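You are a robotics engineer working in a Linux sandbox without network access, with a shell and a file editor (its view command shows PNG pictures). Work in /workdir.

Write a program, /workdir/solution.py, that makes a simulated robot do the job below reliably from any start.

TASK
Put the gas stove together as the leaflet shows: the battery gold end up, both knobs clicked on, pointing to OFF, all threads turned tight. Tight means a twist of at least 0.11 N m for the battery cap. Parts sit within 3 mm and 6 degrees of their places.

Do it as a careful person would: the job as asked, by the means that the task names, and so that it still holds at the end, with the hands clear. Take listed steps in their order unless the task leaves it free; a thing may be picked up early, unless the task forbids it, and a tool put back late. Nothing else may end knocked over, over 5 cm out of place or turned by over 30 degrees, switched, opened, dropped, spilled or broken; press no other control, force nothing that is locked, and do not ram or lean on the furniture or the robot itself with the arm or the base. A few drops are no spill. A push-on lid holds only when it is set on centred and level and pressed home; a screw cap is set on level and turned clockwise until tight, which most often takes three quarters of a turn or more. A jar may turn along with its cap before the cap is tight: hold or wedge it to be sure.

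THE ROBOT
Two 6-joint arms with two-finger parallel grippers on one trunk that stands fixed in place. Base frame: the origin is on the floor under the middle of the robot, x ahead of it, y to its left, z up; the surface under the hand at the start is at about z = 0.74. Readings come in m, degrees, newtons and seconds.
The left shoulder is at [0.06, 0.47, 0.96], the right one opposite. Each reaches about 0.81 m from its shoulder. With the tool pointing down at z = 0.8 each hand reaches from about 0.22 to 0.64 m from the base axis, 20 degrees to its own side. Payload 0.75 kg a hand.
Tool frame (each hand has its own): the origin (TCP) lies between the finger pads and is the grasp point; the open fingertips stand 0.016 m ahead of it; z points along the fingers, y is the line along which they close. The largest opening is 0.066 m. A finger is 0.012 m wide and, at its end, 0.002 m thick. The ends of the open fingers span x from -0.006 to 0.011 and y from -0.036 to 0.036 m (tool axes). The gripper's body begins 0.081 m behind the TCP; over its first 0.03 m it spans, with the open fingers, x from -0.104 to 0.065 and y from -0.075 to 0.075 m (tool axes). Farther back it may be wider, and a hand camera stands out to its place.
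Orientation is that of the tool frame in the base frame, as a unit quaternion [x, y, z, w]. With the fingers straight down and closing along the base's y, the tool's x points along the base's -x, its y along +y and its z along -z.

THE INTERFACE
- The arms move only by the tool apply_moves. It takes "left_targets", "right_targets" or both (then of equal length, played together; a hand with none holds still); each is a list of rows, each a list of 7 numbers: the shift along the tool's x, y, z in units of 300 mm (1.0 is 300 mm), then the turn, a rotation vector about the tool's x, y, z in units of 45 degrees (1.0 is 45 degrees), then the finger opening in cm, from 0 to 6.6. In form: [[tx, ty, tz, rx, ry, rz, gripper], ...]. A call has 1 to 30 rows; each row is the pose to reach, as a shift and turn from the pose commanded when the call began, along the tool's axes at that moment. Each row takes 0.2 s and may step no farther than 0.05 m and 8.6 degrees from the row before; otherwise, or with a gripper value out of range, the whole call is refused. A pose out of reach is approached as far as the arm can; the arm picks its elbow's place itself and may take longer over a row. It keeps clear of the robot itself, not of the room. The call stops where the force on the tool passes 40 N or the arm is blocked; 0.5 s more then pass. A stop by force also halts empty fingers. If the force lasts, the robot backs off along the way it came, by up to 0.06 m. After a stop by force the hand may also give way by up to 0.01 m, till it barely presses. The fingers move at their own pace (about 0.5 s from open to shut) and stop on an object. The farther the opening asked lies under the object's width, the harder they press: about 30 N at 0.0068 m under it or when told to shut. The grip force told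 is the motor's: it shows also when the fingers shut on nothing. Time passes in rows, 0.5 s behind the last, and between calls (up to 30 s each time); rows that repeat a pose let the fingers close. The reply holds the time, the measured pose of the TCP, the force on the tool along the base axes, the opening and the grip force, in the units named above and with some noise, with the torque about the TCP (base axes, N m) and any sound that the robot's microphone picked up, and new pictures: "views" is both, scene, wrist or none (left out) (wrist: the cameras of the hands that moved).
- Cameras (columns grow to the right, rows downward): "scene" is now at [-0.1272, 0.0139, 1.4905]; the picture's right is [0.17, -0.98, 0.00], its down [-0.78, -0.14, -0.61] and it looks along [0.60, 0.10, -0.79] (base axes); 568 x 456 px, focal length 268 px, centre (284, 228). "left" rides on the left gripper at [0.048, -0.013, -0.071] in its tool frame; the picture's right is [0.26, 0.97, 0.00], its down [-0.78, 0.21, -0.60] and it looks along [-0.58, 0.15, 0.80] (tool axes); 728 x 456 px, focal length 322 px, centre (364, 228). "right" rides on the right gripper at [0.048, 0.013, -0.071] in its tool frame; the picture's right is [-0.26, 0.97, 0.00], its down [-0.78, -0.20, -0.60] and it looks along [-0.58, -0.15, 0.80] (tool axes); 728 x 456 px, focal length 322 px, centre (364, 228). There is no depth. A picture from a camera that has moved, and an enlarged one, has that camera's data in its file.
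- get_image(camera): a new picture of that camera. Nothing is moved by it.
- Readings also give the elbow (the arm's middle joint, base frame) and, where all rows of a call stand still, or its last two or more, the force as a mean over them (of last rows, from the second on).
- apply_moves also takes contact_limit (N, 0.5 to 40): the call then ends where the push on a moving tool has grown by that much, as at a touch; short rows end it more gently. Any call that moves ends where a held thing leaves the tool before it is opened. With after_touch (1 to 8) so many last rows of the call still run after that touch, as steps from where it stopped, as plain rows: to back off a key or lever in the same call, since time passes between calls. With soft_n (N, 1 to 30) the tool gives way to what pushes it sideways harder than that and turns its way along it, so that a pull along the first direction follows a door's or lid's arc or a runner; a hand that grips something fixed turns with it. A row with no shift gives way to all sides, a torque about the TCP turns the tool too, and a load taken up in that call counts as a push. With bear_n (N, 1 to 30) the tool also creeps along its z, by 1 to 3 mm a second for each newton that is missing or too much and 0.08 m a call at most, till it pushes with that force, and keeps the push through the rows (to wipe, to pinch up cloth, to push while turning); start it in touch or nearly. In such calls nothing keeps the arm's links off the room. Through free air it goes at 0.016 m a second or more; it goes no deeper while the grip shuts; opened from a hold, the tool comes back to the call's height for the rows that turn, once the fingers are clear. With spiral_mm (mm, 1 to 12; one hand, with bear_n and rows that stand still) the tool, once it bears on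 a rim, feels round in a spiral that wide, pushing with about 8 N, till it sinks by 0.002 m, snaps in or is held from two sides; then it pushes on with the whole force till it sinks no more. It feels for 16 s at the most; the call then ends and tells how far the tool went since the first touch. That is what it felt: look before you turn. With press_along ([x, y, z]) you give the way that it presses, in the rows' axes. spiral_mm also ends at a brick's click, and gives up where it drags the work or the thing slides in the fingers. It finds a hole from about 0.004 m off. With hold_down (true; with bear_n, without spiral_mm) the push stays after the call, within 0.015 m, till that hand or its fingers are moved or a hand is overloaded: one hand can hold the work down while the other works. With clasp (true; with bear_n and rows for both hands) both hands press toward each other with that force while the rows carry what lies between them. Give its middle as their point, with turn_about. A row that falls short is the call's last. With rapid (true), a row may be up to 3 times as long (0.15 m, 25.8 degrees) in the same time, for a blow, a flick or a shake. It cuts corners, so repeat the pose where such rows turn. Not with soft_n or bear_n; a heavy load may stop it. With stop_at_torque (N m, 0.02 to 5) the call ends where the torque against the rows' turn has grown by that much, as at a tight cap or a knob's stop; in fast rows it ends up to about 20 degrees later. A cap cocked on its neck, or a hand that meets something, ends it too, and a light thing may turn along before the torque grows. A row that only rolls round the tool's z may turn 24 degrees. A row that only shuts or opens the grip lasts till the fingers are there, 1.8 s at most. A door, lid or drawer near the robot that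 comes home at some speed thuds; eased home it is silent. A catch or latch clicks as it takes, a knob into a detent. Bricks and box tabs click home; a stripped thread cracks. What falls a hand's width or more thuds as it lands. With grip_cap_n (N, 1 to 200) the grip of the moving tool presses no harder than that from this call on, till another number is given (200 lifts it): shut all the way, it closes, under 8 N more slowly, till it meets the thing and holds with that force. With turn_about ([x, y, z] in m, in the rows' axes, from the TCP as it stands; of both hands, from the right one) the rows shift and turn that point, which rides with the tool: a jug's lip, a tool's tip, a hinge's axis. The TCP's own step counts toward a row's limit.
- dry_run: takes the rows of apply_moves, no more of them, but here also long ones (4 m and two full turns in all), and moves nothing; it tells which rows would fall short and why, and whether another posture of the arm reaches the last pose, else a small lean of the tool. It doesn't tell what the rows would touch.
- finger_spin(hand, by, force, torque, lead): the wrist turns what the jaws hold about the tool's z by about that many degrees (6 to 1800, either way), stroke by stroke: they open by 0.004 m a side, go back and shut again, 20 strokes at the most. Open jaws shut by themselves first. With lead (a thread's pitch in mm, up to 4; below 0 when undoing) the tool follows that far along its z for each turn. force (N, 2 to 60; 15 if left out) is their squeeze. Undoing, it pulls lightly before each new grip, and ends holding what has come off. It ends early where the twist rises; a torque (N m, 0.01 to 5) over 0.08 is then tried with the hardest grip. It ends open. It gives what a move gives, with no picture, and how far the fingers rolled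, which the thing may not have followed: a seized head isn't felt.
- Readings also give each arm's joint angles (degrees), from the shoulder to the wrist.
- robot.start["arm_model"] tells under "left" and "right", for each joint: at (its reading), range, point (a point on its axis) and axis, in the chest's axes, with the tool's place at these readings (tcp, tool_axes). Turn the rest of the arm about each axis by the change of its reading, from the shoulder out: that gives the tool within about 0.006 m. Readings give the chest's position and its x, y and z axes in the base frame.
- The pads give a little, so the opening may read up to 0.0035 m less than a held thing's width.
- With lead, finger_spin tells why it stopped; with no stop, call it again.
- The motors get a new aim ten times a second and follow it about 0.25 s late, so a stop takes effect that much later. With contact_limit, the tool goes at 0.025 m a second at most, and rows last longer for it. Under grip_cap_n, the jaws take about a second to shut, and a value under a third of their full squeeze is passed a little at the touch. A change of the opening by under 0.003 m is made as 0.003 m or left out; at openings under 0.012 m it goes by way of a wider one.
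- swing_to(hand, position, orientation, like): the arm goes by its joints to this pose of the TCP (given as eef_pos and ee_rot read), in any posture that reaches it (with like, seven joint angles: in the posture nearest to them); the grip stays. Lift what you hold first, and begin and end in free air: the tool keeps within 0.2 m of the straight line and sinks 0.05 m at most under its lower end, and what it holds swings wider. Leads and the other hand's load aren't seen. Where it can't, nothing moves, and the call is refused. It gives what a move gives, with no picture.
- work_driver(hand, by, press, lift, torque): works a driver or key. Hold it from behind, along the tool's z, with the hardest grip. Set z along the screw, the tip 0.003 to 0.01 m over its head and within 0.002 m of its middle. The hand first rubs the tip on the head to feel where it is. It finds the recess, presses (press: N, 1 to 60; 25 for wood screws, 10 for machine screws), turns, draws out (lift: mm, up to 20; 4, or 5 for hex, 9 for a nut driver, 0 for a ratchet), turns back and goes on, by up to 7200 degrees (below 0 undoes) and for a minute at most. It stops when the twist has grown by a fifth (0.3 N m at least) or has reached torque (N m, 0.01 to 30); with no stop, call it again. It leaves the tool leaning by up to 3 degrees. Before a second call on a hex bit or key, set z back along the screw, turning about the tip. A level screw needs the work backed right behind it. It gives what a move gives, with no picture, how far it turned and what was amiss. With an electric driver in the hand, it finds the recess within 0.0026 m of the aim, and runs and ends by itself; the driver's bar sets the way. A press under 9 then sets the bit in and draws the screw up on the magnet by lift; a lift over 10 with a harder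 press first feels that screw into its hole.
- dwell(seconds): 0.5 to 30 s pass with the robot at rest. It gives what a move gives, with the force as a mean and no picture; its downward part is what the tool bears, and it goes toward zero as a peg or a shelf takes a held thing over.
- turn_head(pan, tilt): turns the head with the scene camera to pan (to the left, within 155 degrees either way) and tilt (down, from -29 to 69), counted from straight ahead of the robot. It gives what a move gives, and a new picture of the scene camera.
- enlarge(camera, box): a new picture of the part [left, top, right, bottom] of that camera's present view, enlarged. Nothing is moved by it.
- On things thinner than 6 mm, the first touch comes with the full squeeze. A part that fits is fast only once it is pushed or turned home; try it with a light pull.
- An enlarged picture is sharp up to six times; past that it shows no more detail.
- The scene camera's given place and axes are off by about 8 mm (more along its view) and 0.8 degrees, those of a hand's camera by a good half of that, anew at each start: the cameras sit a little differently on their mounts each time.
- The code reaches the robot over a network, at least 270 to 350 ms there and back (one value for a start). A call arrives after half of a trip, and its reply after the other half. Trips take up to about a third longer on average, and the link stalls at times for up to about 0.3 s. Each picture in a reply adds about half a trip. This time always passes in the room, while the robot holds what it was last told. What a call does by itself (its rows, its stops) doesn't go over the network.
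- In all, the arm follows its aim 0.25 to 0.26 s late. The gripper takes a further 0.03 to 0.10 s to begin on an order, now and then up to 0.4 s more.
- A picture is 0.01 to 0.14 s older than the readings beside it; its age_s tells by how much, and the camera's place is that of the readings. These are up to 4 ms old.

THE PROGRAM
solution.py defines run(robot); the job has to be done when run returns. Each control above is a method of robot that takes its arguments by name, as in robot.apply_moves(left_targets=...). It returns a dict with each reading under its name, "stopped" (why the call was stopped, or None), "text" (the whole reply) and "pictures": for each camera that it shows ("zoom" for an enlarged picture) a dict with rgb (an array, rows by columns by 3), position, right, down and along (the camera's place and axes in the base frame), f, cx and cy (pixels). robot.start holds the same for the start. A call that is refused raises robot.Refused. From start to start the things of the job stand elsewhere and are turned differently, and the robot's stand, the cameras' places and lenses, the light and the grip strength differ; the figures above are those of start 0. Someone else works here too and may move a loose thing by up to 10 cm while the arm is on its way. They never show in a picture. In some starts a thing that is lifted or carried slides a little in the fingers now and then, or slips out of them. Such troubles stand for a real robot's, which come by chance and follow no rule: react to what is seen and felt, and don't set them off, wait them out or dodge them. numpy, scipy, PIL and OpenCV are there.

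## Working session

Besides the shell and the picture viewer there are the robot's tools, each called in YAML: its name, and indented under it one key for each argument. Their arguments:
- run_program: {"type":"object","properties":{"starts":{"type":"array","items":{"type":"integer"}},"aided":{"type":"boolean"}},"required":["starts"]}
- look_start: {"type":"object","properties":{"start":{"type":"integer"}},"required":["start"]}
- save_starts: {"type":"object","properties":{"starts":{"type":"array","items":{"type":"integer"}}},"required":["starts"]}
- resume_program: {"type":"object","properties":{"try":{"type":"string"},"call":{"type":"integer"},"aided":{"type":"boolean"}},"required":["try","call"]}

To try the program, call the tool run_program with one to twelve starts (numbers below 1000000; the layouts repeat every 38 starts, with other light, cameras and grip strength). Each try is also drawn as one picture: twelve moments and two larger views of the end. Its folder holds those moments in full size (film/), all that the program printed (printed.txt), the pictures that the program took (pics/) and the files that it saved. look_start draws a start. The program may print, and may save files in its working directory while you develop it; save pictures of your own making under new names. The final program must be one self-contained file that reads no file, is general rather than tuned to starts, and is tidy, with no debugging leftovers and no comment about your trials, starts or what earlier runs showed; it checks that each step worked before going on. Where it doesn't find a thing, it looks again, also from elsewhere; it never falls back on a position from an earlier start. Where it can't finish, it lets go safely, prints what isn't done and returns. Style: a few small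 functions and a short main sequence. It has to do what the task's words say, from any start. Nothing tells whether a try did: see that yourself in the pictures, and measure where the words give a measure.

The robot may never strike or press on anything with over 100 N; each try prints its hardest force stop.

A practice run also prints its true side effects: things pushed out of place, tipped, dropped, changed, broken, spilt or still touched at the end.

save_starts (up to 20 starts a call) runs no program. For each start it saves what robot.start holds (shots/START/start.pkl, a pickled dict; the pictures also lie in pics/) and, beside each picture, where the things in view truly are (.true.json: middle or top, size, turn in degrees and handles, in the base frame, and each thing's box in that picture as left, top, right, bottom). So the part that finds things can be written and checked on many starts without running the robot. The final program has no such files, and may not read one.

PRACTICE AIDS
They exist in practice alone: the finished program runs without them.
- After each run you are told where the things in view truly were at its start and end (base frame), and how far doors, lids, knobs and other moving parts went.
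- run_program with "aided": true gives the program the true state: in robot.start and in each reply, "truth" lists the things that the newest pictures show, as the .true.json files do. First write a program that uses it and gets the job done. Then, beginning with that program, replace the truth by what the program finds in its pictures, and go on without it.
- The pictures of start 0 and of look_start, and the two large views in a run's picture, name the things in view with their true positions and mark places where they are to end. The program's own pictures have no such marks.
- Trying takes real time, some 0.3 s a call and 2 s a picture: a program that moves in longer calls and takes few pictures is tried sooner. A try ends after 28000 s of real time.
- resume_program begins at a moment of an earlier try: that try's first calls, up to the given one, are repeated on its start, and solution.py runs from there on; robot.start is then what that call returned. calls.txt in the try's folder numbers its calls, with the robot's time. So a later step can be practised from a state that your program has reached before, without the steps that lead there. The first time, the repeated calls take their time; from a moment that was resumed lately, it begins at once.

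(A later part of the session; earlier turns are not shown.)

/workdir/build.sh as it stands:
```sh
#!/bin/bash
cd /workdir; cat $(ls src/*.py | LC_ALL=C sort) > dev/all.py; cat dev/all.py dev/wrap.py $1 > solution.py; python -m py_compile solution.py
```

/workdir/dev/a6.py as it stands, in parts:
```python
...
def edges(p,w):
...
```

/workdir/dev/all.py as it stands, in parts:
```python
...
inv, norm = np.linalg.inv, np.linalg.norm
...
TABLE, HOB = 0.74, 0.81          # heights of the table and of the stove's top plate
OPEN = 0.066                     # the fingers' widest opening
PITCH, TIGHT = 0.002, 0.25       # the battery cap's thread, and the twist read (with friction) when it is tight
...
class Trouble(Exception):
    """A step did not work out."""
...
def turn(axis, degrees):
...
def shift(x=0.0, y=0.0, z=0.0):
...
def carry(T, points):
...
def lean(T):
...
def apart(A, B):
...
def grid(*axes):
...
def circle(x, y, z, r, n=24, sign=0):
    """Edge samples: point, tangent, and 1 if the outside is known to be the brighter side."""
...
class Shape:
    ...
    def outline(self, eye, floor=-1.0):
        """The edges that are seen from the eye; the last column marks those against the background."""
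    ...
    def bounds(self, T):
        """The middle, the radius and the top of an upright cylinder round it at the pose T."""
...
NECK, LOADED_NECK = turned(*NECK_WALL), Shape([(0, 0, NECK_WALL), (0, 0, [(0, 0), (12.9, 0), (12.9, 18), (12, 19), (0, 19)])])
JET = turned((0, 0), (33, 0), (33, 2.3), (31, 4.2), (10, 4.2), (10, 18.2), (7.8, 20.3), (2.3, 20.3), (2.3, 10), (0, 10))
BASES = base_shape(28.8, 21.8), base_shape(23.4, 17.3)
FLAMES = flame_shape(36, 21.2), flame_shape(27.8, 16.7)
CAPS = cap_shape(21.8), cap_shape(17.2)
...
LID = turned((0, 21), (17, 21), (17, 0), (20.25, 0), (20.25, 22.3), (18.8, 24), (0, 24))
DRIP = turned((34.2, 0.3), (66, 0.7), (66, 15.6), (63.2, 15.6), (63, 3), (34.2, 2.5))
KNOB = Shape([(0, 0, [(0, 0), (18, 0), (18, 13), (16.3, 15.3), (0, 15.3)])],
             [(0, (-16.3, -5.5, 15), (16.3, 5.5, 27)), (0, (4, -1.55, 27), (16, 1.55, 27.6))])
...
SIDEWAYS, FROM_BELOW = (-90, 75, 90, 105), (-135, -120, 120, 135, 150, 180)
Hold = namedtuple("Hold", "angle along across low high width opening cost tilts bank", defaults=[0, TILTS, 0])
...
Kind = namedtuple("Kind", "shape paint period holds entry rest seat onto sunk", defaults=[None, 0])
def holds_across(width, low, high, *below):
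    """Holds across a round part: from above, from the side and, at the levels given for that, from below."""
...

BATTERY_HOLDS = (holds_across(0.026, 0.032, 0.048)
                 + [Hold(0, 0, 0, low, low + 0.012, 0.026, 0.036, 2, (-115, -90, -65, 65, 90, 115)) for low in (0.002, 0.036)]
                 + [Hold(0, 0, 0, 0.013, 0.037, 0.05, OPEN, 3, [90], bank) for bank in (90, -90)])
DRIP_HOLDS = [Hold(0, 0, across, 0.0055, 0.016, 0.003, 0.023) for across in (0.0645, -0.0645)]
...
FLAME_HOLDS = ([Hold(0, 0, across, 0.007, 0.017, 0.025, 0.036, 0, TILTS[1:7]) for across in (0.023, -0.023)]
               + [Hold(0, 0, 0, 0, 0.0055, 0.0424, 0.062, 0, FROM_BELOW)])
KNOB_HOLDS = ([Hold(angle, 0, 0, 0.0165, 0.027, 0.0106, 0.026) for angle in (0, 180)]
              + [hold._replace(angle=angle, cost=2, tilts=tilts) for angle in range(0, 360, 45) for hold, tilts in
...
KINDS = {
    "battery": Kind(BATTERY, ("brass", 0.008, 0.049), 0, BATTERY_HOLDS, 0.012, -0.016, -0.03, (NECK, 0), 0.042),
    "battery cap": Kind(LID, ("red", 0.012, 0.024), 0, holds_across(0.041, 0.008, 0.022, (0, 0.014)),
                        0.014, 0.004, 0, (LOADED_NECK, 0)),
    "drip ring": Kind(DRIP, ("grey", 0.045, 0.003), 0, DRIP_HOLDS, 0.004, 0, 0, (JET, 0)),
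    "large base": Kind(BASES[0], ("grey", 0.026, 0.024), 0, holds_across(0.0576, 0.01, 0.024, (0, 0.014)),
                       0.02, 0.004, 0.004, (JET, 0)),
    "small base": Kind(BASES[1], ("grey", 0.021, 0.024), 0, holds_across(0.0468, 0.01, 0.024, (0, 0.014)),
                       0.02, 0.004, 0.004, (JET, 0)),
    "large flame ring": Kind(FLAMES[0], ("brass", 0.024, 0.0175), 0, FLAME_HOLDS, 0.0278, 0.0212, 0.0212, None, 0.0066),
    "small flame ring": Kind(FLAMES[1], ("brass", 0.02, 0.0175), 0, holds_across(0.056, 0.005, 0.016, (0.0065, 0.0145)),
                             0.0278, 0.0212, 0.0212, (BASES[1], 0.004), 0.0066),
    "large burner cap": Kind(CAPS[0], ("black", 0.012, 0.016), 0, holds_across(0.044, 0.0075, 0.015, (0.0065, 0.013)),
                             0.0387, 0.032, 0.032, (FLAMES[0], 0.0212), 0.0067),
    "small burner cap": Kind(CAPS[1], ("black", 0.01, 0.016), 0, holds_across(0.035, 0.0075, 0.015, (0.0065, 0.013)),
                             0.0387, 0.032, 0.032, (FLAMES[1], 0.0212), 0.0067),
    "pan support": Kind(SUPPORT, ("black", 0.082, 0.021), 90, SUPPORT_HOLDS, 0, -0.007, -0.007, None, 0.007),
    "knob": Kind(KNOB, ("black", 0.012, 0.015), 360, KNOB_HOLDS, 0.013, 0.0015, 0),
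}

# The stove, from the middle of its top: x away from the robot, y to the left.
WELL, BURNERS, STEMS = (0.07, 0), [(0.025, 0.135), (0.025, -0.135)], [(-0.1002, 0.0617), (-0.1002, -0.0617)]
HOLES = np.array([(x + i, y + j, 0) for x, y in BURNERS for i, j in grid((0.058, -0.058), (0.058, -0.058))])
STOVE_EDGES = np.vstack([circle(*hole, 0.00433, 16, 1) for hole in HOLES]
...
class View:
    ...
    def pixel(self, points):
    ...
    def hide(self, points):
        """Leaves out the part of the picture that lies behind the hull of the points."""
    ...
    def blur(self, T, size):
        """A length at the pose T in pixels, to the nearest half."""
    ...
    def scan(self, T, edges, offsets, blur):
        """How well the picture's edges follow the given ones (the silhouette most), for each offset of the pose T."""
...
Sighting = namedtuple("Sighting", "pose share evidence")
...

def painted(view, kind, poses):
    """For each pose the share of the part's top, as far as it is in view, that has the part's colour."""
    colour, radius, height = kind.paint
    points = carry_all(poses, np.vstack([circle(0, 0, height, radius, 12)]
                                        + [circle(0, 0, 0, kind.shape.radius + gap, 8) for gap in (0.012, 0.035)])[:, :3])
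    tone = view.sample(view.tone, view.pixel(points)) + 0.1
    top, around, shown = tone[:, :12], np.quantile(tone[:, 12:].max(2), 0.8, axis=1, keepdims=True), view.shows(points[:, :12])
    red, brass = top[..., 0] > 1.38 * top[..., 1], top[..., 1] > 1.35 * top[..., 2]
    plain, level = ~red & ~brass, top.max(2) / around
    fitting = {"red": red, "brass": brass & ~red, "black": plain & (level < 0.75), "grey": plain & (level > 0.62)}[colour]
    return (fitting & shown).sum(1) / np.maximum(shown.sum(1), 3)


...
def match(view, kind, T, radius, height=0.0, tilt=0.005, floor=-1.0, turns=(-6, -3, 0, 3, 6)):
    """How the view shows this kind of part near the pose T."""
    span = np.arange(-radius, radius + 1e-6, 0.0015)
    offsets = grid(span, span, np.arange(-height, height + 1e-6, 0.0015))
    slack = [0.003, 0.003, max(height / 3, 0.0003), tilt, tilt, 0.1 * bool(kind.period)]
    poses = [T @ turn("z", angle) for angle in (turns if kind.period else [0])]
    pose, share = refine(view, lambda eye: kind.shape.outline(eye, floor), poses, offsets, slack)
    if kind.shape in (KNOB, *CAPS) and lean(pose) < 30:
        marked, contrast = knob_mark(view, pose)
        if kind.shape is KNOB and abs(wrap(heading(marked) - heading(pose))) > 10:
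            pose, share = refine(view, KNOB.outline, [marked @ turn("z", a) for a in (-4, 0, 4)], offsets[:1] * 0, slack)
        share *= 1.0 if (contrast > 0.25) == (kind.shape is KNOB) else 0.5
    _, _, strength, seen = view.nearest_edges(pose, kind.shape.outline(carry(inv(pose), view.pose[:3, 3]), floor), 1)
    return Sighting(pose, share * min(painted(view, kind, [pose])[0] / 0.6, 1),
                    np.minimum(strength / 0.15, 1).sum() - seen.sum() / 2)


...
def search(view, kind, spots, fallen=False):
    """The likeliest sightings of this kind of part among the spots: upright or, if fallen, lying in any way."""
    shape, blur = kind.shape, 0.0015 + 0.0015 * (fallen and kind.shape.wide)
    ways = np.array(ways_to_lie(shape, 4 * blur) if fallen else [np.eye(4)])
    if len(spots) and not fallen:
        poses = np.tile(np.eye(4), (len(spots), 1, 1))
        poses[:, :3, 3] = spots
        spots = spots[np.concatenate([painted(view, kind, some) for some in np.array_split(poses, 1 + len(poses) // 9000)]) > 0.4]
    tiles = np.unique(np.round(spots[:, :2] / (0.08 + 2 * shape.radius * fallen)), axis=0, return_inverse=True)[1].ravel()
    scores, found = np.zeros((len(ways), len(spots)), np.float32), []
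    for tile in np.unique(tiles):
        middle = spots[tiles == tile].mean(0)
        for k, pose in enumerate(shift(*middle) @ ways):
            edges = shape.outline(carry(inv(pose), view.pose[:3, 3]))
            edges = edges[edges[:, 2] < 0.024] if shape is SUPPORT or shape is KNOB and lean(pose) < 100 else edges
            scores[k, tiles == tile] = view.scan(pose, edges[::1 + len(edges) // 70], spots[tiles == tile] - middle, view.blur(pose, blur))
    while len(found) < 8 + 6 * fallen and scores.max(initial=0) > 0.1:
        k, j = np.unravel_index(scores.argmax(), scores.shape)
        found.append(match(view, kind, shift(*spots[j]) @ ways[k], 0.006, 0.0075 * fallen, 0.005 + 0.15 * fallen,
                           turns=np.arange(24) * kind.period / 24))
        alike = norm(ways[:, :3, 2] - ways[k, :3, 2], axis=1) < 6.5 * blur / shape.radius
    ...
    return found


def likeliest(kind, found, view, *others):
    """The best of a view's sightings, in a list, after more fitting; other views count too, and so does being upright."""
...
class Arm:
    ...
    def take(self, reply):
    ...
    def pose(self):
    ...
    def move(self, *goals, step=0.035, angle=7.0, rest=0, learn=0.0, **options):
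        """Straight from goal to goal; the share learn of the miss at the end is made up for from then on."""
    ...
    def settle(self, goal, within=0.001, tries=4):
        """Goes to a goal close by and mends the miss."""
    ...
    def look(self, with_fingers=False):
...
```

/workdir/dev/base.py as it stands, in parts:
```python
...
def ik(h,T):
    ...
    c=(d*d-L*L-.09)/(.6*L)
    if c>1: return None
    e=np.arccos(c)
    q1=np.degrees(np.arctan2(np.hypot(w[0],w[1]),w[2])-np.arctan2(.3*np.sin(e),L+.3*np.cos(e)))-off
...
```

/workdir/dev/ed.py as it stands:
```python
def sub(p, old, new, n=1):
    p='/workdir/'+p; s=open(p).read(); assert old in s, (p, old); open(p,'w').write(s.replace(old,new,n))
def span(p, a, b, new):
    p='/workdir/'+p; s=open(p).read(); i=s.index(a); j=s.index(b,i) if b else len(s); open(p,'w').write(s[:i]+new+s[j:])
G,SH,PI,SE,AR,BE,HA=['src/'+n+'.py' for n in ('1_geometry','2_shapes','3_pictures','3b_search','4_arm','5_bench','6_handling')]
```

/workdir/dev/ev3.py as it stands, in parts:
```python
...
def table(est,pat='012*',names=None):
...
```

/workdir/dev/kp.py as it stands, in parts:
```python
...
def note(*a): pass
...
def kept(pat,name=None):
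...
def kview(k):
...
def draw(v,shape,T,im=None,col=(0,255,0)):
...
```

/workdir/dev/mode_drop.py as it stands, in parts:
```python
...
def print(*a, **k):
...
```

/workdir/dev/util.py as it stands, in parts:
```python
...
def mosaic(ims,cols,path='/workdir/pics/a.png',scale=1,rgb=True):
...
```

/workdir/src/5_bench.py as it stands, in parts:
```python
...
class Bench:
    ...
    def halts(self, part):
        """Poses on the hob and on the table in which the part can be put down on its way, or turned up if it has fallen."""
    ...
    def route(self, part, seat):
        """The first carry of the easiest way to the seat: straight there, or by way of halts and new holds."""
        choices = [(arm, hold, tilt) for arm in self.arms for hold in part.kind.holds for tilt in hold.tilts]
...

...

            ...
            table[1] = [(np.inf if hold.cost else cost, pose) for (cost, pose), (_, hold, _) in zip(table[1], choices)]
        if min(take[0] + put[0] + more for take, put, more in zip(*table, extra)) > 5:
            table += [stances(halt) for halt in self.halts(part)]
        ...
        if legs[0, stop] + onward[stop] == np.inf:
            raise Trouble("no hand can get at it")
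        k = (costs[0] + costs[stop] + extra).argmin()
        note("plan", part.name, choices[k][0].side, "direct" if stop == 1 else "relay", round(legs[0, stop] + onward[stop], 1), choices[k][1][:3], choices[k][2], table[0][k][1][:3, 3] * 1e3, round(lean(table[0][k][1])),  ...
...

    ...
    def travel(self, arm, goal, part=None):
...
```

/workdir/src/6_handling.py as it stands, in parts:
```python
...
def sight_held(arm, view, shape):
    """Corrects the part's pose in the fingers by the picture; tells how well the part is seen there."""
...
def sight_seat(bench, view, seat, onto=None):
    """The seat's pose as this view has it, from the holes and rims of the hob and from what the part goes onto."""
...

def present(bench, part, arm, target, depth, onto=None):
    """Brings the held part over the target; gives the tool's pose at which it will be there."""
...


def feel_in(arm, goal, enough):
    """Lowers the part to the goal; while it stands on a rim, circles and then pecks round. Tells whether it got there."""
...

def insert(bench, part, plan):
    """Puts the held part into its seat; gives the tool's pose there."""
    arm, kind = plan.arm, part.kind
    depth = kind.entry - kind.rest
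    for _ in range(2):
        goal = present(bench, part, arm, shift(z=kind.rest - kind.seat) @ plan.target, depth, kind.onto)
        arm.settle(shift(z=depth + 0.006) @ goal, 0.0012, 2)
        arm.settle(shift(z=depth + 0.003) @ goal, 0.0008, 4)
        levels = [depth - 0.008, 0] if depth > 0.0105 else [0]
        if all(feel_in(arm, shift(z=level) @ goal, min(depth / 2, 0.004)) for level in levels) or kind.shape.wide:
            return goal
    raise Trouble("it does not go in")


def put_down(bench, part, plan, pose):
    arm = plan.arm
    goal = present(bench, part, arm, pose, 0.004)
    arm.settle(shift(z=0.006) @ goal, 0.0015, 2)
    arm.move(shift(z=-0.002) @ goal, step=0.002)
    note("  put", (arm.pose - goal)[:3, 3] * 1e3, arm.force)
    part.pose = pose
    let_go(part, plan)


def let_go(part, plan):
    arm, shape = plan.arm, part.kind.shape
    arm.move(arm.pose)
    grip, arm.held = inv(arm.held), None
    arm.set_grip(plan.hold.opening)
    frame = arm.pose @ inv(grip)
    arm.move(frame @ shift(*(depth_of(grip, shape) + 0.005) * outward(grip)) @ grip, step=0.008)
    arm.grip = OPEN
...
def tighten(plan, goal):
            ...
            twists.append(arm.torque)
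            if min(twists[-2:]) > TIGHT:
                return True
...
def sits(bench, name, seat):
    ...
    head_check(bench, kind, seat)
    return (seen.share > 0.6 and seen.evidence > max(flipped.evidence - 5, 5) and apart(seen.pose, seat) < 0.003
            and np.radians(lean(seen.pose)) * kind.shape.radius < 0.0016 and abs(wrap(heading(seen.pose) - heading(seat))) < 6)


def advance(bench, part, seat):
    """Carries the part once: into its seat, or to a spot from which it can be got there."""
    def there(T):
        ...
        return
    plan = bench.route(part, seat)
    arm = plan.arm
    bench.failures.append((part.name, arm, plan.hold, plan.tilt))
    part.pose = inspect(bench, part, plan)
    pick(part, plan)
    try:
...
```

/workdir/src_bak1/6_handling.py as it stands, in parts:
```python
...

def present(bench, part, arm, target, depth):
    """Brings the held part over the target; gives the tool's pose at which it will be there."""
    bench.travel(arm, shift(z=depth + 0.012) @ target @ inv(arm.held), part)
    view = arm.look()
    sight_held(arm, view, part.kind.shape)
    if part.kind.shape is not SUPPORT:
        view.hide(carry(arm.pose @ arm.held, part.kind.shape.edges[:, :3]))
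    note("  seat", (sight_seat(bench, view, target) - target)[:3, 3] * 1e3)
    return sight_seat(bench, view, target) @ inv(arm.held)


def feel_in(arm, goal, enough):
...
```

```bash
cd /workdir; export OMP_NUM_THREADS=1; python - <<'E'
exec(open('/workdir/dev/ed.py').read())
# A: tightness
sub(HA,'''            if min(twists[-2:]) > TIGHT:''','''            if min(twists[-2:]) > TIGHT or twists[-1] > 1.6 * TIGHT:''')
# B: centring
span(HA,'def present(','def feel_in(','''def present(bench, part, arm, target, depth):
    """Brings the held part over the target and looks how it lies in the fingers; gives the view past it."""
    bench.travel(arm, shift(z=depth + 0.012) @ target @ inv(arm.held), part)
    view = arm.look()
    sight_held(arm, view, part.kind.shape)
    if not part.kind.shape.wide:
        view.hide(carry(arm.pose @ arm.held, part.kind.shape.edges[:, :3]))
    return view


''')
span(HA,'def insert(','def let_go(','''def insert(bench, part, plan):
    """Puts the held part into its seat, and in the middle of its play if it is stacked; gives the tool's pose there."""
    arm, kind = plan.arm, part.kind
    depth, target = kind.entry - kind.rest, shift(z=kind.rest - kind.seat) @ plan.target
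    for _ in range(2):
        view = present(bench, part, arm, target, depth)
        goal = sight_seat(bench, view, target, kind.onto) @ inv(arm.held)
        note("  seat", (goal @ arm.held - target)[:3, 3] * 1e3)
        arm.settle(shift(z=depth + 0.006) @ goal, 0.0012, 2)
        arm.settle(shift(z=depth + 0.003) @ goal, 0.0008, 4)
        levels = [depth - 0.008, 0] if depth > 0.0105 else [0]
        if all(feel_in(arm, shift(z=level) @ goal, min(depth / 2, 0.004)) for level in levels) or kind.shape.wide:
            if kind.shape in FLAMES + CAPS:
                goal = sight_seat(bench, view, target) @ inv(arm.held)
                arm.settle(shift(z=arm.pose[2, 3] + 0.001 - goal[2, 3]) @ goal, 0.0006, 3)
                note("  centred", (arm.pose - goal)[:3, 3] * 1e3, arm.force)
            return goal
    raise Trouble("it does not go in")


def put_down(bench, part, plan, pose):
    arm = plan.arm
    goal = sight_seat(bench, present(bench, part, arm, pose, 0.004), pose) @ inv(arm.held)
    arm.settle(shift(z=0.006) @ goal, 0.0015, 2)
    arm.move(shift(z=-0.002) @ goal, step=0.002)
    note("  put", (arm.pose - goal)[:3, 3] * 1e3, arm.force)
    part.pose = pose
    let_go(part, plan)


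''')
sub(HA,'apart(seen.pose, seat) < 0.003\n','apart(seen.pose, seat) < 0.0027\n')
# C: making room
sub(HA,'''def advance(bench''','''def make_room(bench, part):
    """A loose part that lies next to this one, and a carry that takes it elsewhere on the table."""
    for other in sorted(bench.parts, key=lambda other: apart(other.pose, part.pose)):
        if other is not part and not other.fitted and apart(other.pose, part.pose) < 0.07 + other.kind.shape.radius:
            spots = [halt for halt in bench.halts(other) if halt[2, 3] < TABLE + 0.001 and apart(halt, part.pose) > 0.12]
            for spot in sorted(spots, key=lambda spot: apart(spot, other.pose))[:4]:
                plan = bench.route(other, spot)
                if plan and plan.direct:
                    return other, plan._replace(direct=False)
    raise Trouble("no hand can get at it")


def advance(bench''')
sub(HA,'''    plan = bench.route(part, seat)
    arm = plan.arm
''','''    plan = bench.route(part, seat)
    if not plan:
        part, plan = make_room(bench, part)
    arm = plan.arm
''')
sub(BE,'''            raise Trouble("no hand can get at it")
''','''            return None
''')
sub(BE,'''of the easiest way to the seat: straight''','''of the easiest way to the seat, if any: straight''')
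sub(BE,'''        if min(take[0] + put[0] + more for take, put, more in zip(*table, extra)) > 5:''','''        if min(take[0] for take in table[0]) < np.inf and min(take[0] + put[0] + more for take, put, more in zip(*table, extra)) > 5:''')
# faces
sub(SH,'''BATTERY_HOLDS = (''','''def holds_by_faces(radius, low, high):
    """Holds, this far from the axis, on the two faces of a round part that lies on its side."""
    middle, width = (low + high) / 2, high - low
    return [Hold(0, -radius, 0, middle - 0.012, middle + 0.012, width, min(width + 0.018, OPEN), 3, [90], bank) for bank in (90, -90)]


BATTERY_HOLDS = (''')
sub(SH,'''[Hold(0, 0, 0, 0.013, 0.037, 0.05, OPEN, 3, [90], bank) for bank in (90, -90)])''','''holds_by_faces(0, 0, 0.05))''')
sub(SH,'''0, FROM_BELOW)])
KNOB''','''0, FROM_BELOW)] + holds_by_faces(0.031, 0.0063, 0.0175))
KNOB''')
span(SH,'''    "battery cap": Kind''','''    "pan support": Kind''','''    "battery cap": Kind(LID, ("red", 0.012, 0.024), 0,
                        holds_across(0.041, 0.008, 0.022, (0, 0.014)) + holds_by_faces(0.016, 0, 0.024),
                        0.014, 0.004, 0, (LOADED_NECK, 0)),
    "drip ring": Kind(DRIP, ("grey", 0.045, 0.003), 0, DRIP_HOLDS, 0.004, 0, 0, (JET, 0)),
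    "large base": Kind(BASES[0], ("grey", 0.026, 0.024), 0,
                       holds_across(0.0576, 0.01, 0.024, (0, 0.014)) + holds_by_faces(0.024, 0, 0.024),
                       0.02, 0.004, 0.004, (JET, 0)),
    "small base": Kind(BASES[1], ("grey", 0.021, 0.024), 0,
                       holds_across(0.0468, 0.01, 0.024, (0, 0.014)) + holds_by_faces(0.019, 0, 0.024),
                       0.02, 0.004, 0.004, (JET, 0)),
    "large flame ring": Kind(FLAMES[0], ("brass", 0.024, 0.0175), 0, FLAME_HOLDS, 0.0278, 0.0212, 0.0212, None, 0.0066),
    "small flame ring": Kind(FLAMES[1], ("brass", 0.02, 0.0175), 0,
                             holds_across(0.056, 0.005, 0.016, (0.0065, 0.0145)) + holds_by_faces(0.015, 0, 0.0175),
                             0.0278, 0.0212, 0.0212, (BASES[1], 0.004), 0.0066),
    "large burner cap": Kind(CAPS[0], ("black", 0.012, 0.016), 0,
                             holds_across(0.044, 0.0075, 0.015, (0.0065, 0.013)) + holds_by_faces(0.008, 0, 0.016),
                             0.0387, 0.032, 0.032, (FLAMES[0], 0.0212), 0.0067),
    "small burner cap": Kind(CAPS[1], ("black", 0.01, 0.016), 0,
                             holds_across(0.035, 0.0075, 0.015, (0.0065, 0.013)) + holds_by_faces(0.008, 0, 0.016),
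                             0.0387, 0.032, 0.032, (FLAMES[1], 0.0212), 0.0067),
''')
E
./build.sh; cat > /tmp/k5.py <<'E'
exec(open('/workdir/dev/kp.py').read())
np.set_printoptions(suppress=True,precision=1)
k=[k for k in kept('018_start11','flame') if k['call']==508][0]
v=kview(k); kind=KINDS[k['name']]; S=kind.shape; t=k['true']; c=np.array(t['centre']); R=[]
for az in range(0,360,4):
    T=shift(*c)@turn('z',az)@turn('x',90)@shift(z=-S.height/2)
    e=S.outline(carry(inv(T),v.pose[:3,3])); off=grid(np.arange(-.009,.0091,.0015),np.arange(-.009,.0091,.0015),[0.002])
    s=v.scan(T,e,off,v.blur(T,.001)); R.append((s.max(),az,shift(*off[s.argmax()])@T))
R.sort(key=lambda r:-r[0]); print([(round(float(a),2),b) for a,b,_ in R[:5]])
m=match(v,kind,R[0][2],.003,.003,.15); print(m.share,m.evidence,lean(m.pose),(S.bounds(m.pose)[0]-c)*1e3, painted(v,kind,[m.pose]))
F=likeliest(kind,search(v,kind,k['spots'].astype(float),fallen=True),v); print([(s.share,s.evidence,S.bounds(s.pose)[0]-c) for s in F]); print(k['spots'][:,2].max())
ims=[]; p=v.pixel(c); z=2
for T in (R[0][2],m.pose,F[0].pose):
    im=cv2.warpAffine(draw(v,S,None),np.array([[z,0,200-z*(p[0]-.5)],[0,z,200-z*(p[1]-.5)]]),(400,400),flags=cv2.INTER_CUBIC)
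    for u,w in (v.pixel(carry(T,S.outline(carry(inv(T),v.pose[:3,3]))[:,:3]))-p)*z+200: cv2.circle(im,(int(u),int(w)),1,(0,0,255),-1)
    ims.append(im)
mosaic(ims,3)
E
python /tmp/k5.py
```

```text
[(0.62, 256), (0.56, 260), (0.52, 76), (0.52, 252), (0.46, 72)]
0.0 38.827781677246094 90.0174355683112 [-3.8  0.7 -1.2] [0.]
[(np.float64(0.5387186322893415), np.float64(6.504730224609375), array([-0.,  0., -0.]))]
0.834
```

View /workdir/pics/a.png

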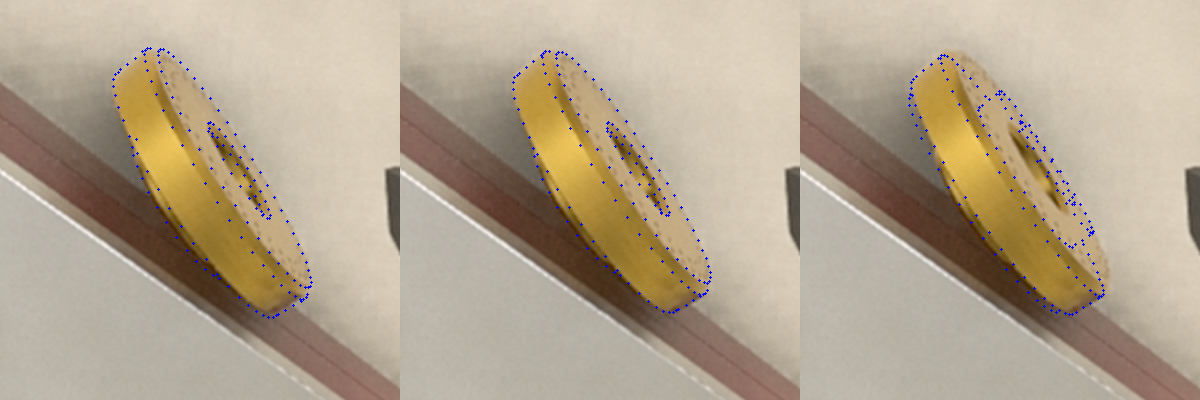

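```bash
cd /workdir; export OMP_NUM_THREADS=1; python - <<'E'
exec(open('/workdir/dev/ed.py').read())
sub(SE,'''def painted(view, kind, poses):
    """For each pose the share of the part's top, as far as it is in view, that has the part's colour."""
    colour, radius, height = kind.paint
''','''def painted(view, paint, shape, poses):
    """For each pose the share of a circle on the part, as far as it is in view, that has the part's colour."""
    colour, radius, height = paint
''')
sub(SE,'''circle(0, 0, 0, kind.shape.radius + gap, 8)''','''circle(0, 0, 0, shape.radius + gap, 8)''')
sub(SE,'''painted(view, kind, some)''','''painted(view, kind.paint, shape, some)''')
sub(SE,'''    return Sighting(pose, share * min(painted(view, kind, [pose])[0] / 0.6, 1),
                    np.minimum(strength / 0.15, 1).sum() - seen.sum() / 2)''','''    colour = painted(view, kind.paint, kind.shape, [pose])[0] / 0.6
    if kind.shape in (LID, *FLAMES, *CAPS) and norm(pose[:3, 3] - view.pose[:3, 3]) < 0.25:
        wall = kind.paint[0], kind.shape.radius - 0.0005, 0.011      # a glossy top may mirror the light
        colour = max(colour, painted(view, wall, kind.shape, [pose])[0] / 0.5)
    return Sighting(pose, share * min(colour, 1), np.minimum(strength / 0.15, 1).sum() - seen.sum() / 2)''')
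E
./build.sh; sed -i 's/, painted(v,kind,\[m.pose\]))/)/; s/S.bounds(s.pose)\[0\]-c)/(S.bounds(s.pose)[0]-c)*1e3,lean(s.pose))/' /tmp/k5.py; python /tmp/k5.py; grep -n "painted" src/*.py dev/*.py | grep -v all.py | cut -c1-120
```

```text
[(0.62, 256), (0.56, 260), (0.52, 76), (0.52, 252), (0.46, 72)]
0.79013181413923 38.827781677246094 90.0174355683112 [-3.8  0.7 -1.2]
[(np.float64(0.8274687085832868), np.float64(41.77320098876953), array([-3.5,  1. , -2.2]), np.float64(89.80022667503916))]
0.834
src/3b_search.py:8:def painted(view, paint, shape, poses):
src/3b_search.py:44:    colour = painted(view, kind.paint, kind.shape, [pose])[0] / 0.6
src/3b_search.py:47:        colour = max(colour, painted(view, wall, kind.shape, [pose])[0] / 0.5)
src/3b_search.py:65:        spots = spots[np.concatenate([painted(view, kind.paint, shape, some) for some in np.array_sp
```

run_program:
  starts: [103,104,105,106,107,108,109,110]

```text
start 103: the program ran to its end; ended at 1399 s after 790 calls; force stops 0; side effects: none; picture: runs/020_start103/film.png
truly, at the start (base frame, m): drip ring middle [0.496, -0.53, 0.748], turned 89.0 degrees; large burner base middle [0.299, -0.309, 0.752], turned -77.0 degrees; large flame ring middle [0.335, -0.45, 0.749], turned 160.0 degrees; large burner cap middle [0.297, -0.218, 0.748], turned 9.0 degrees; pan support middle [0.716, -0.469, 0.772], turned -27.0 degrees; drip ring middle [0.515, 0.39, 0.748], turned -120.0 degrees; small burner base middle [0.355, 0.494, 0.752], turned -139.0 degrees; small flame ring middle [0.331, 0.356, 0.749], turned 150.0 degrees; small burner cap middle [0.328, 0.135, 0.748], turned -106.0 degrees; pan support middle [0.796, 0.388, 0.772], turned -117.0 degrees; igniter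 battery middle [0.277, -0.107, 0.765], turned 78.0 degrees; stove knob middle [0.346, -0.054, 0.754], turned -3.0 degrees; stove knob middle [0.318, 0.066, 0.754], turned -105.0 degrees; battery cap middle [0.336, -0.145, 0.752], turned -80.0 degrees; gas stove middle [0.515, -0.011, 0.785], turned -90.0 degrees
truly, at the end (base frame, m): drip ring middle [0.54, -0.135, 0.818], turned 131.0 degrees; large burner base middle [0.539, 0.135, 0.826], turned 37.0 degrees; large flame ring middle [0.539, 0.135, 0.84], turned -132.0 degrees; large burner cap middle [0.54, 0.135, 0.85], turned 75.0 degrees; pan support middle [0.542, -0.134, 0.835], turned 0.0 degrees; drip ring middle [0.541, 0.134, 0.818], turned -178.0 degrees; small burner base middle [0.541, -0.135, 0.826], turned 81.0 degrees; small flame ring middle [0.541, -0.134, 0.84], turned 28.0 degrees; small burner cap middle [0.541, -0.135, 0.85], turned -125.0 degrees; pan support middle [0.538, 0.136, 0.835], turned 180.0 degrees; stove knob middle [0.415, -0.061, 0.824], turned -89.0 degrees; stove knob middle [0.415, 0.061, 0.824], turned -92.0 degrees; battery cap middle [0.585, 0.0, 0.822], turned -111.0 degrees
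small base: stopped in row 7 (right hand): the held thing left the tool; the commanded pose is now the measured one
large flame ring: something is in the fingers' way
large flame ring: something is in the fingers' way
large flame ring: something is in the fingers' way
The stove is put together.

start 104: the program ran to its end; ended at 1111 s after 674 calls; force stops 0; side effects: none; picture: runs/020_start104/film.png
truly, at the start (base frame, m): drip ring middle [0.502, -0.383, 0.748], turned -74.0 degrees; large burner base middle [0.322, -0.469, 0.752], turned 13.0 degrees; large flame ring middle [0.308, -0.347, 0.749], turned 40.0 degrees; large burner cap middle [0.301, -0.245, 0.748], turned -95.0 degrees; pan support middle [0.715, -0.463, 0.772], turned -120.0 degrees; drip ring middle [0.421, 0.48, 0.748], turned 1.0 degrees; small burner base middle [0.323, 0.355, 0.752], turned -58.0 degrees; small flame ring middle [0.408, 0.34, 0.749], turned 30.0 degrees; small burner cap middle [0.336, 0.232, 0.748], turned 81.0 degrees; pan support middle [0.687, 0.387, 0.772], turned 70.0 degrees; igniter battery middle [0.322, 0.082, 0.765], turned 15.0 degrees; stove knob middle [0.34, -0.053, 0.754], turned 26.0 degrees; stove knob middle [0.317, 0.02, 0.754], turned -50.0 degrees; battery cap middle [0.3, -0.171, 0.752], turned -113.0 degrees; gas stove middle [0.515, -0.011, 0.785], turned -90.0 degrees
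truly, at the end (base frame, m): drip ring middle [0.539, -0.135, 0.818], turned -50.0 degrees; large burner base middle [0.54, 0.135, 0.826], turned 143.0 degrees; large flame ring middle [0.54, 0.135, 0.84], turned 114.0 degrees; large burner cap middle [0.54, 0.134, 0.85], turned -128.0 degrees; pan support middle [0.542, -0.135, 0.835], turned -90.0 degrees; drip ring middle [0.54, 0.134, 0.818], turned -65.0 degrees; small burner base middle [0.54, -0.136, 0.826], turned -90.0 degrees; small flame ring middle [0.54, -0.135, 0.84], turned -2.0 degrees; small burner cap middle [0.54, -0.135, 0.85], turned 22.0 degrees; pan support middle [0.54, 0.135, 0.835], turned 0.0 degrees; stove knob middle [0.415, -0.061, 0.824], turned -89.0 degrees; stove knob middle [0.415, 0.061, 0.824], turned -90.0 degrees; battery cap middle [0.585, 0.0, 0.822], turned -107.0 degrees
The stove is put together.

start 105: the program ran to its end; ended at 1074 s after 594 calls; force stops 0; side effects: none; picture: runs/020_start105/film.png
truly, at the start (base frame, m): drip ring middle [0.55, -0.264, 0.748], turned 84.0 degrees; large burner base middle [0.301, -0.204, 0.752], turned -91.0 degrees; large flame ring middle [0.333, -0.325, 0.749], turned 31.0 degrees; large burner cap middle [0.329, -0.097, 0.748], turned 48.0 degrees; pan support middle [0.753, -0.343, 0.772], turned 110.0 degrees; drip ring middle [0.445, 0.482, 0.748], turned 88.0 degrees; small burner base middle [0.303, 0.492, 0.752], turned -143.0 degrees; small flame ring middle [0.371, 0.635, 0.749], turned 24.0 degrees; small burner cap middle [0.279, 0.192, 0.748], turned 82.0 degrees; pan support middle [0.665, 0.475, 0.772], turned 99.0 degrees; igniter battery middle [0.313, 0.263, 0.765],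 turned 175.0 degrees; stove knob middle [0.342, 0.051, 0.754], turned 3.0 degrees; stove knob middle [0.331, 0.131, 0.754], turned -145.0 degrees; battery cap middle [0.308, -0.025, 0.752], turned 74.0 degrees; gas stove middle [0.515, 0.089, 0.785], turned -90.0 degrees
truly, at the end (base frame, m): drip ring middle [0.541, -0.034, 0.818], turned 151.0 degrees; large burner base middle [0.539, 0.235, 0.826], turned -16.0 degrees; large flame ring middle [0.538, 0.236, 0.84], turned 86.0 degrees; large burner cap middle [0.538, 0.236, 0.85], turned 57.0 degrees; pan support middle [0.54, -0.035, 0.835], turned 180.0 degrees; drip ring middle [0.541, 0.236, 0.818], turned 64.0 degrees; small burner base middle [0.54, -0.034, 0.826], turned 105.0 degrees; small flame ring middle [0.54, -0.034, 0.84], turned -111.0 degrees; small burner cap middle [0.54, -0.035, 0.85], turned 37.0 degrees; pan support middle [0.541, 0.236, 0.835], turned 90.0 degrees; stove knob middle [0.415, 0.039, 0.824], turned -88.0 degrees; stove knob middle [0.415, 0.161, 0.824], turned -89.0 degrees; battery cap middle [0.585, 0.1, 0.822], turned 73.0 degrees
The stove is put together.

start 106: the program ran to its end; ended at 1258 s after 689 calls; force stops 0; side effects: none; picture: runs/020_start106/film.png
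truly, at the start (base frame, m): drip ring middle [0.461, -0.422, 0.748], turned 161.0 degrees; large burner base middle [0.32, -0.339, 0.752], turned -89.0 degrees; large flame ring middle [0.326, -0.468, 0.749], turned -91.0 degrees; large burner cap middle [0.301, -0.245, 0.748], turned -83.0 degrees; pan support middle [0.675, -0.555, 0.772], turned -79.0 degrees; drip ring middle [0.515, 0.303, 0.748], turned -73.0 degrees; small burner base middle [0.342, 0.257, 0.752], turned 5.0 degrees; small flame ring middle [0.506, 0.469, 0.749], turned -172.0 degrees; small burner cap middle [0.286, 0.168, 0.748], turned -18.0 degrees; pan support middle [0.707, 0.383, 0.772], turned 84.0 degrees; igniter battery middle [0.346, 0.128, 0.765], turned 148.0 degrees; stove knob middle [0.325, -0.121, 0.754], turned 174.0 degrees; stove knob middle [0.339, 0.052, 0.754], turned 164.0 degrees; battery cap middle [0.331, -0.014, 0.752], turned 149.0 degrees; gas stove middle [0.515, -0.061, 0.785], turned -90.0 degrees
truly, at the end (base frame, m): drip ring middle [0.54, -0.186, 0.818], turned -163.0 degrees; large burner base middle [0.54, 0.084, 0.826], turned 11.0 degrees; large flame ring middle [0.54, 0.083, 0.84], turned -49.0 degrees; large burner cap middle [0.54, 0.084, 0.85], turned -86.0 degrees; pan support middle [0.54, -0.185, 0.835], turned 0.0 degrees; drip ring middle [0.541, 0.084, 0.818], turned -110.0 degrees; small burner base middle [0.541, -0.185, 0.826], turned 11.0 degrees; small flame ring middle [0.54, -0.185, 0.84], turned 123.0 degrees; small burner cap middle [0.54, -0.185, 0.85], turned -57.0 degrees; pan support middle [0.542, 0.084, 0.835], turned 90.0 degrees; stove knob middle [0.415, -0.112, 0.824], turned -90.0 degrees; stove knob middle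 [0.415, 0.011, 0.824], turned -90.0 degrees; battery cap middle [0.585, -0.05, 0.822], turned 96.0 degrees
battery cap: it is no longer as it was seen
large flame ring: stopped in row 5 (left hand): the held thing left the tool; the commanded pose is now the measured one
The stove is put together.

start 107: the program ran to its end; ended at 1037 s after 607 calls; force stops 0; side effects: none; picture: runs/020_start107/film.png
truly, at the start (base frame, m): drip ring middle [0.525, -0.285, 0.748], turned 0.0 degrees; large burner base middle [0.243, -0.215, 0.752], turned -158.0 degrees; large flame ring middle [0.266, -0.321, 0.749], turned -106.0 degrees; large burner cap middle [0.278, -0.098, 0.748], turned -108.0 degrees; pan support middle [0.725, -0.352, 0.772], turned -106.0 degrees; drip ring middle [0.422, 0.445, 0.748], turned -101.0 degrees; small burner base middle [0.321, 0.62, 0.752], turned -111.0 degrees; small flame ring middle [0.272, 0.49, 0.749], turned -57.0 degrees; small burner cap middle [0.226, 0.351, 0.748], turned 145.0 degrees; pan support middle [0.659, 0.566, 0.772], turned 168.0 degrees; igniter battery middle [0.265, 0.231, 0.765], turned 104.0 degrees; stove knob middle [0.29, 0.059, 0.754], turned -32.0 degrees; stove knob middle [0.25, 0.165, 0.754], turned 8.0 degrees; battery cap middle [0.266, -0.004, 0.752], turned -81.0 degrees; gas stove middle [0.465, 0.089, 0.785], turned -90.0 degrees
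truly, at the end (base frame, m): drip ring middle [0.491, -0.034, 0.818], turned 54.0 degrees; large burner base middle [0.49, 0.235, 0.826], turned 116.0 degrees; large flame ring middle [0.489, 0.236, 0.84], turned -128.0 degrees; large burner cap middle [0.489, 0.236, 0.85], turned -112.0 degrees; pan support middle [0.491, -0.034, 0.835], turned -90.0 degrees; drip ring middle [0.491, 0.235, 0.818], turned -65.0 degrees; small burner base middle [0.49, -0.034, 0.826], turned 109.0 degrees; small flame ring middle [0.49, -0.034, 0.84], turned 173.0 degrees; small burner cap middle [0.49, -0.033, 0.85], turned -125.0 degrees; pan support middle [0.492, 0.234, 0.835], turned 90.0 degrees; stove knob middle [0.365, 0.039, 0.824], turned -89.0 degrees; stove knob middle [0.365, 0.161, 0.824], turned -89.0 degrees; battery cap middle [0.535, 0.1, 0.822], turned -68.0 degrees
small burner cap: it is no longer as it was seen
The stove is put together.

start 108: the program ran to its end; ended at 1034 s after 614 calls; force stops 0; side effects: none; picture: runs/020_start108/film.png
truly, at the start (base frame, m): drip ring middle [0.439, -0.421, 0.748], turned -95.0 degrees; large burner base middle [0.289, -0.334, 0.752], turned 138.0 degrees; large flame ring middle [0.35, -0.557, 0.749], turned -10.0 degrees; large burner cap middle [0.31, -0.436, 0.748], turned -24.0 degrees; pan support middle [0.649, -0.486, 0.772], turned -66.0 degrees; drip ring middle [0.485, 0.32, 0.748], turned -87.0 degrees; small burner base middle [0.333, 0.252, 0.752], turned -46.0 degrees; small flame ring middle [0.29, 0.117, 0.749], turned 96.0 degrees; small burner cap middle [0.343, -0.008, 0.748], turned 144.0 degrees; pan support middle [0.77, 0.372, 0.772], turned 86.0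 degrees; igniter battery middle [0.282, 0.032, 0.765], turned 164.0 degrees; stove knob middle [0.329, -0.104, 0.754], turned -151.0 degrees; stove knob middle [0.273, -0.037, 0.754], turned -69.0 degrees; battery cap middle [0.33, -0.24, 0.752], turned -112.0 degrees; gas stove middle [0.515, -0.061, 0.785], turned -90.0 degrees
truly, at the end (base frame, m): drip ring middle [0.54, -0.184, 0.818], turned -57.0 degrees; large burner base middle [0.54, 0.085, 0.826], turned 83.0 degrees; large flame ring middle [0.54, 0.085, 0.84], turned 135.0 degrees; large burner cap middle [0.54, 0.084, 0.85], turned -56.0 degrees; pan support middle [0.542, -0.184, 0.835], turned 0.0 degrees; drip ring middle [0.54, 0.083, 0.818], turned -134.0 degrees; small burner base middle [0.541, -0.186, 0.826], turned -76.0 degrees; small flame ring middle [0.541, -0.186, 0.84], turned 60.0 degrees; small burner cap middle [0.54, -0.186, 0.85], turned 175.0 degrees; pan support middle [0.54, 0.085, 0.835], turned 90.0 degrees; stove knob middle [0.415, -0.111, 0.824], turned -89.0 degrees; stove knob middle [0.415, 0.011, 0.824], turned -91.0 degrees; battery cap middle [0.585, -0.05, 0.822], turned -97.0 degrees
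The stove is put together.

start 109: the program ran to its end; ended at 942 s after 551 calls; force stops 0; side effects: none; picture: runs/020_start109/film.png
truly, at the start (base frame, m): drip ring middle [0.475, -0.315, 0.748], turned -106.0 degrees; large burner base middle [0.276, -0.198, 0.752], turned 155.0 degrees; large flame ring middle [0.251, -0.386, 0.749], turned -11.0 degrees; large burner cap middle [0.26, -0.095, 0.748], turned -176.0 degrees; pan support middle [0.714, -0.312, 0.772], turned 110.0 degrees; drip ring middle [0.443, 0.474, 0.748], turned -104.0 degrees; small burner base middle [0.262, 0.386, 0.752], turned -133.0 degrees; small flame ring middle [0.341, 0.638, 0.749], turned 44.0 degrees; small burner cap middle [0.26, 0.265, 0.748], turned 26.0 degrees; pan support middle [0.691, 0.485, 0.772], turned 162.0 degrees; igniter battery middle [0.248, 0.501, 0.765], turned 156.0 degrees; stove knob middle [0.265, 0.075, 0.754], turned 139.0 degrees; stove knob middle [0.276, 0.195, 0.754], turned 145.0 degrees; battery cap middle [0.23, 0.004, 0.752], turned -107.0 degrees; gas stove middle [0.465, 0.089, 0.785], turned -90.0 degrees
truly, at the end (base frame, m): drip ring middle [0.491, -0.034, 0.818], turned -51.0 degrees; large burner base middle [0.49, 0.235, 0.826], turned 134.0 degrees; large flame ring middle [0.491, 0.235, 0.84], turned 100.0 degrees; large burner cap middle [0.491, 0.236, 0.85], turned -149.0 degrees; pan support middle [0.49, -0.035, 0.835], turned 180.0 degrees; drip ring middle [0.49, 0.234, 0.818], turned -132.0 degrees; small burner base middle [0.49, -0.035, 0.826], turned -86.0 degrees; small flame ring middle [0.49, -0.035, 0.84], turned -96.0 degrees; small burner cap middle [0.49, -0.034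, 0.85], turned -113.0 degrees; pan support middle [0.49, 0.235, 0.835], turned 90.0 degrees; stove knob middle [0.365, 0.039, 0.824], turned -90.0 degrees; stove knob middle [0.365, 0.161, 0.824], turned -90.0 degrees; battery cap middle [0.535, 0.1, 0.822], turned 0.0 degrees
battery: a pose was out of reach
The stove is put together.

start 110: the program ran to its end; ended at 1086 s after 667 calls; force stops 0; side effects: none; picture: runs/020_start110/film.png
truly, at the start (base frame, m): drip ring middle [0.401, -0.388, 0.748], turned -90.0 degrees; large burner base middle [0.281, -0.299, 0.752], turned -96.0 degrees; large flame ring middle [0.364, -0.521, 0.749], turned 119.0 degrees; large burner cap middle [0.254, -0.225, 0.748], turned -13.0 degrees; pan support middle [0.603, -0.389, 0.772], turned -78.0 degrees; drip ring middle [0.428, 0.385, 0.748], turned -82.0 degrees; small burner base middle [0.387, 0.528, 0.752], turned 14.0 degrees; small flame ring middle [0.254, 0.384, 0.749], turned 27.0 degrees; small burner cap middle [0.251, 0.276, 0.748], turned -53.0 degrees; pan support middle [0.61, 0.505, 0.772], turned 2.0 degrees; igniter battery middle [0.251, -0.129, 0.765], turned 75.0 degrees; stove knob middle [0.241, -0.051, 0.754], turned -8.0 degrees; stove knob middle [0.247, 0.15, 0.754], turned -22.0 degrees; battery cap middle [0.268, 0.03, 0.752], turned 108.0 degrees; gas stove middle [0.465, -0.011, 0.785], turned -90.0 degrees
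truly, at the end (base frame, m): drip ring middle [0.491, -0.134, 0.818], turned -69.0 degrees; large burner base middle [0.49, 0.135, 0.826], turned -172.0 degrees; large flame ring middle [0.49, 0.135, 0.84], turned -93.0 degrees; large burner cap middle [0.49, 0.135, 0.85], turned 55.0 degrees; pan support middle [0.491, -0.133, 0.835], turned 0.0 degrees; drip ring middle [0.489, 0.135, 0.818], turned -106.0 degrees; small burner base middle [0.491, -0.135, 0.826], turned -96.0 degrees; small flame ring middle [0.491, -0.134, 0.84], turned 96.0 degrees; small burner cap middle [0.491, -0.134, 0.85], turned 9.0 degrees; pan support middle [0.491, 0.136, 0.835], turned -90.0 degrees; stove knob middle [0.365, -0.061, 0.824], turned -87.0 degrees; stove knob middle [0.365, 0.061, 0.824], turned -90.0 degrees; battery cap middle [0.535, 0.0, 0.822], turned 52.0 degrees
small burner cap: it is no longer as it was seen
The stove is put together.
```

```bash
cd /workdir; python dev/off.py '020*' | grep -E "flame|burner|support"; grep -n TROUBLE runs/020_start103/notes.txt runs/020_start109/notes.txt | cut -c1-90; grep -B14 -A3 "OUT OF REACH" runs/020_start109/notes.txt | grep -v found | sed 's/  */ /g' | cut -c1-260
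```

```text
flame ring  16 mean seat,down,sits,res [ 0.   0.  -0.1  0.1  0.4 -0.2  0.5 -0.3] sd [0.  0.  0.6 0.4 0.7 0.7 0.6 0.6] worst [2.  1.6 1.6 1.4]
burner cap  16 mean seat,down,sits,res [ 0.   0.   0.   0.3  0.2 -0.3  0.2 -0.6] sd [0.  0.  0.6 0.5 0.7 0.7 1.1 0.7] worst [1.8 1.6 1.6 1.5]
pan support 16 mean seat,down,sits,res [-0.3 -0.2  1.1  0.8  0.9  0.4 -0.  -0.1] sd [0.5 0.3 0.8 0.7 0.9 0.9 0.9 0.6] worst [2.2 2.2 2.  1.9]
runs/020_start103/notes.txt:187:[360] TROUBLE small base stopped in row 7 (right hand): th
runs/020_start103/notes.txt:223:[436] TROUBLE large flame ring something is in the fingers
runs/020_start103/notes.txt:235:[462] TROUBLE large flame ring something is in the fingers
runs/020_start103/notes.txt:247:[488] TROUBLE large flame ring something is in the fingers
runs/020_start109/notes.txt:48:[67] TROUBLE battery a pose was out of reach
[57] plan battery left direct 2.7 (0, 0, 0) 10 [246.98 502.25 740. ] 0 [537.34 103.55 780. ] 0
[60] inspect battery 1.0 [1.76 0.27 0.01] turn [-0.23 -0.04 -0. ]
[65] settle 4 [-0.6 0.36 0.18]
[66] OUT OF REACH 469, 1.261]
left joints allow a turn about the tool's z of: [0.0, -10.0]
chest position: [0.0, 0.0001, 0.96]
chest axes: [[1.0, 0.0, 0.0], [0.0, 1.0, 0.0], [0.0, 0.0, 1.0]]
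```

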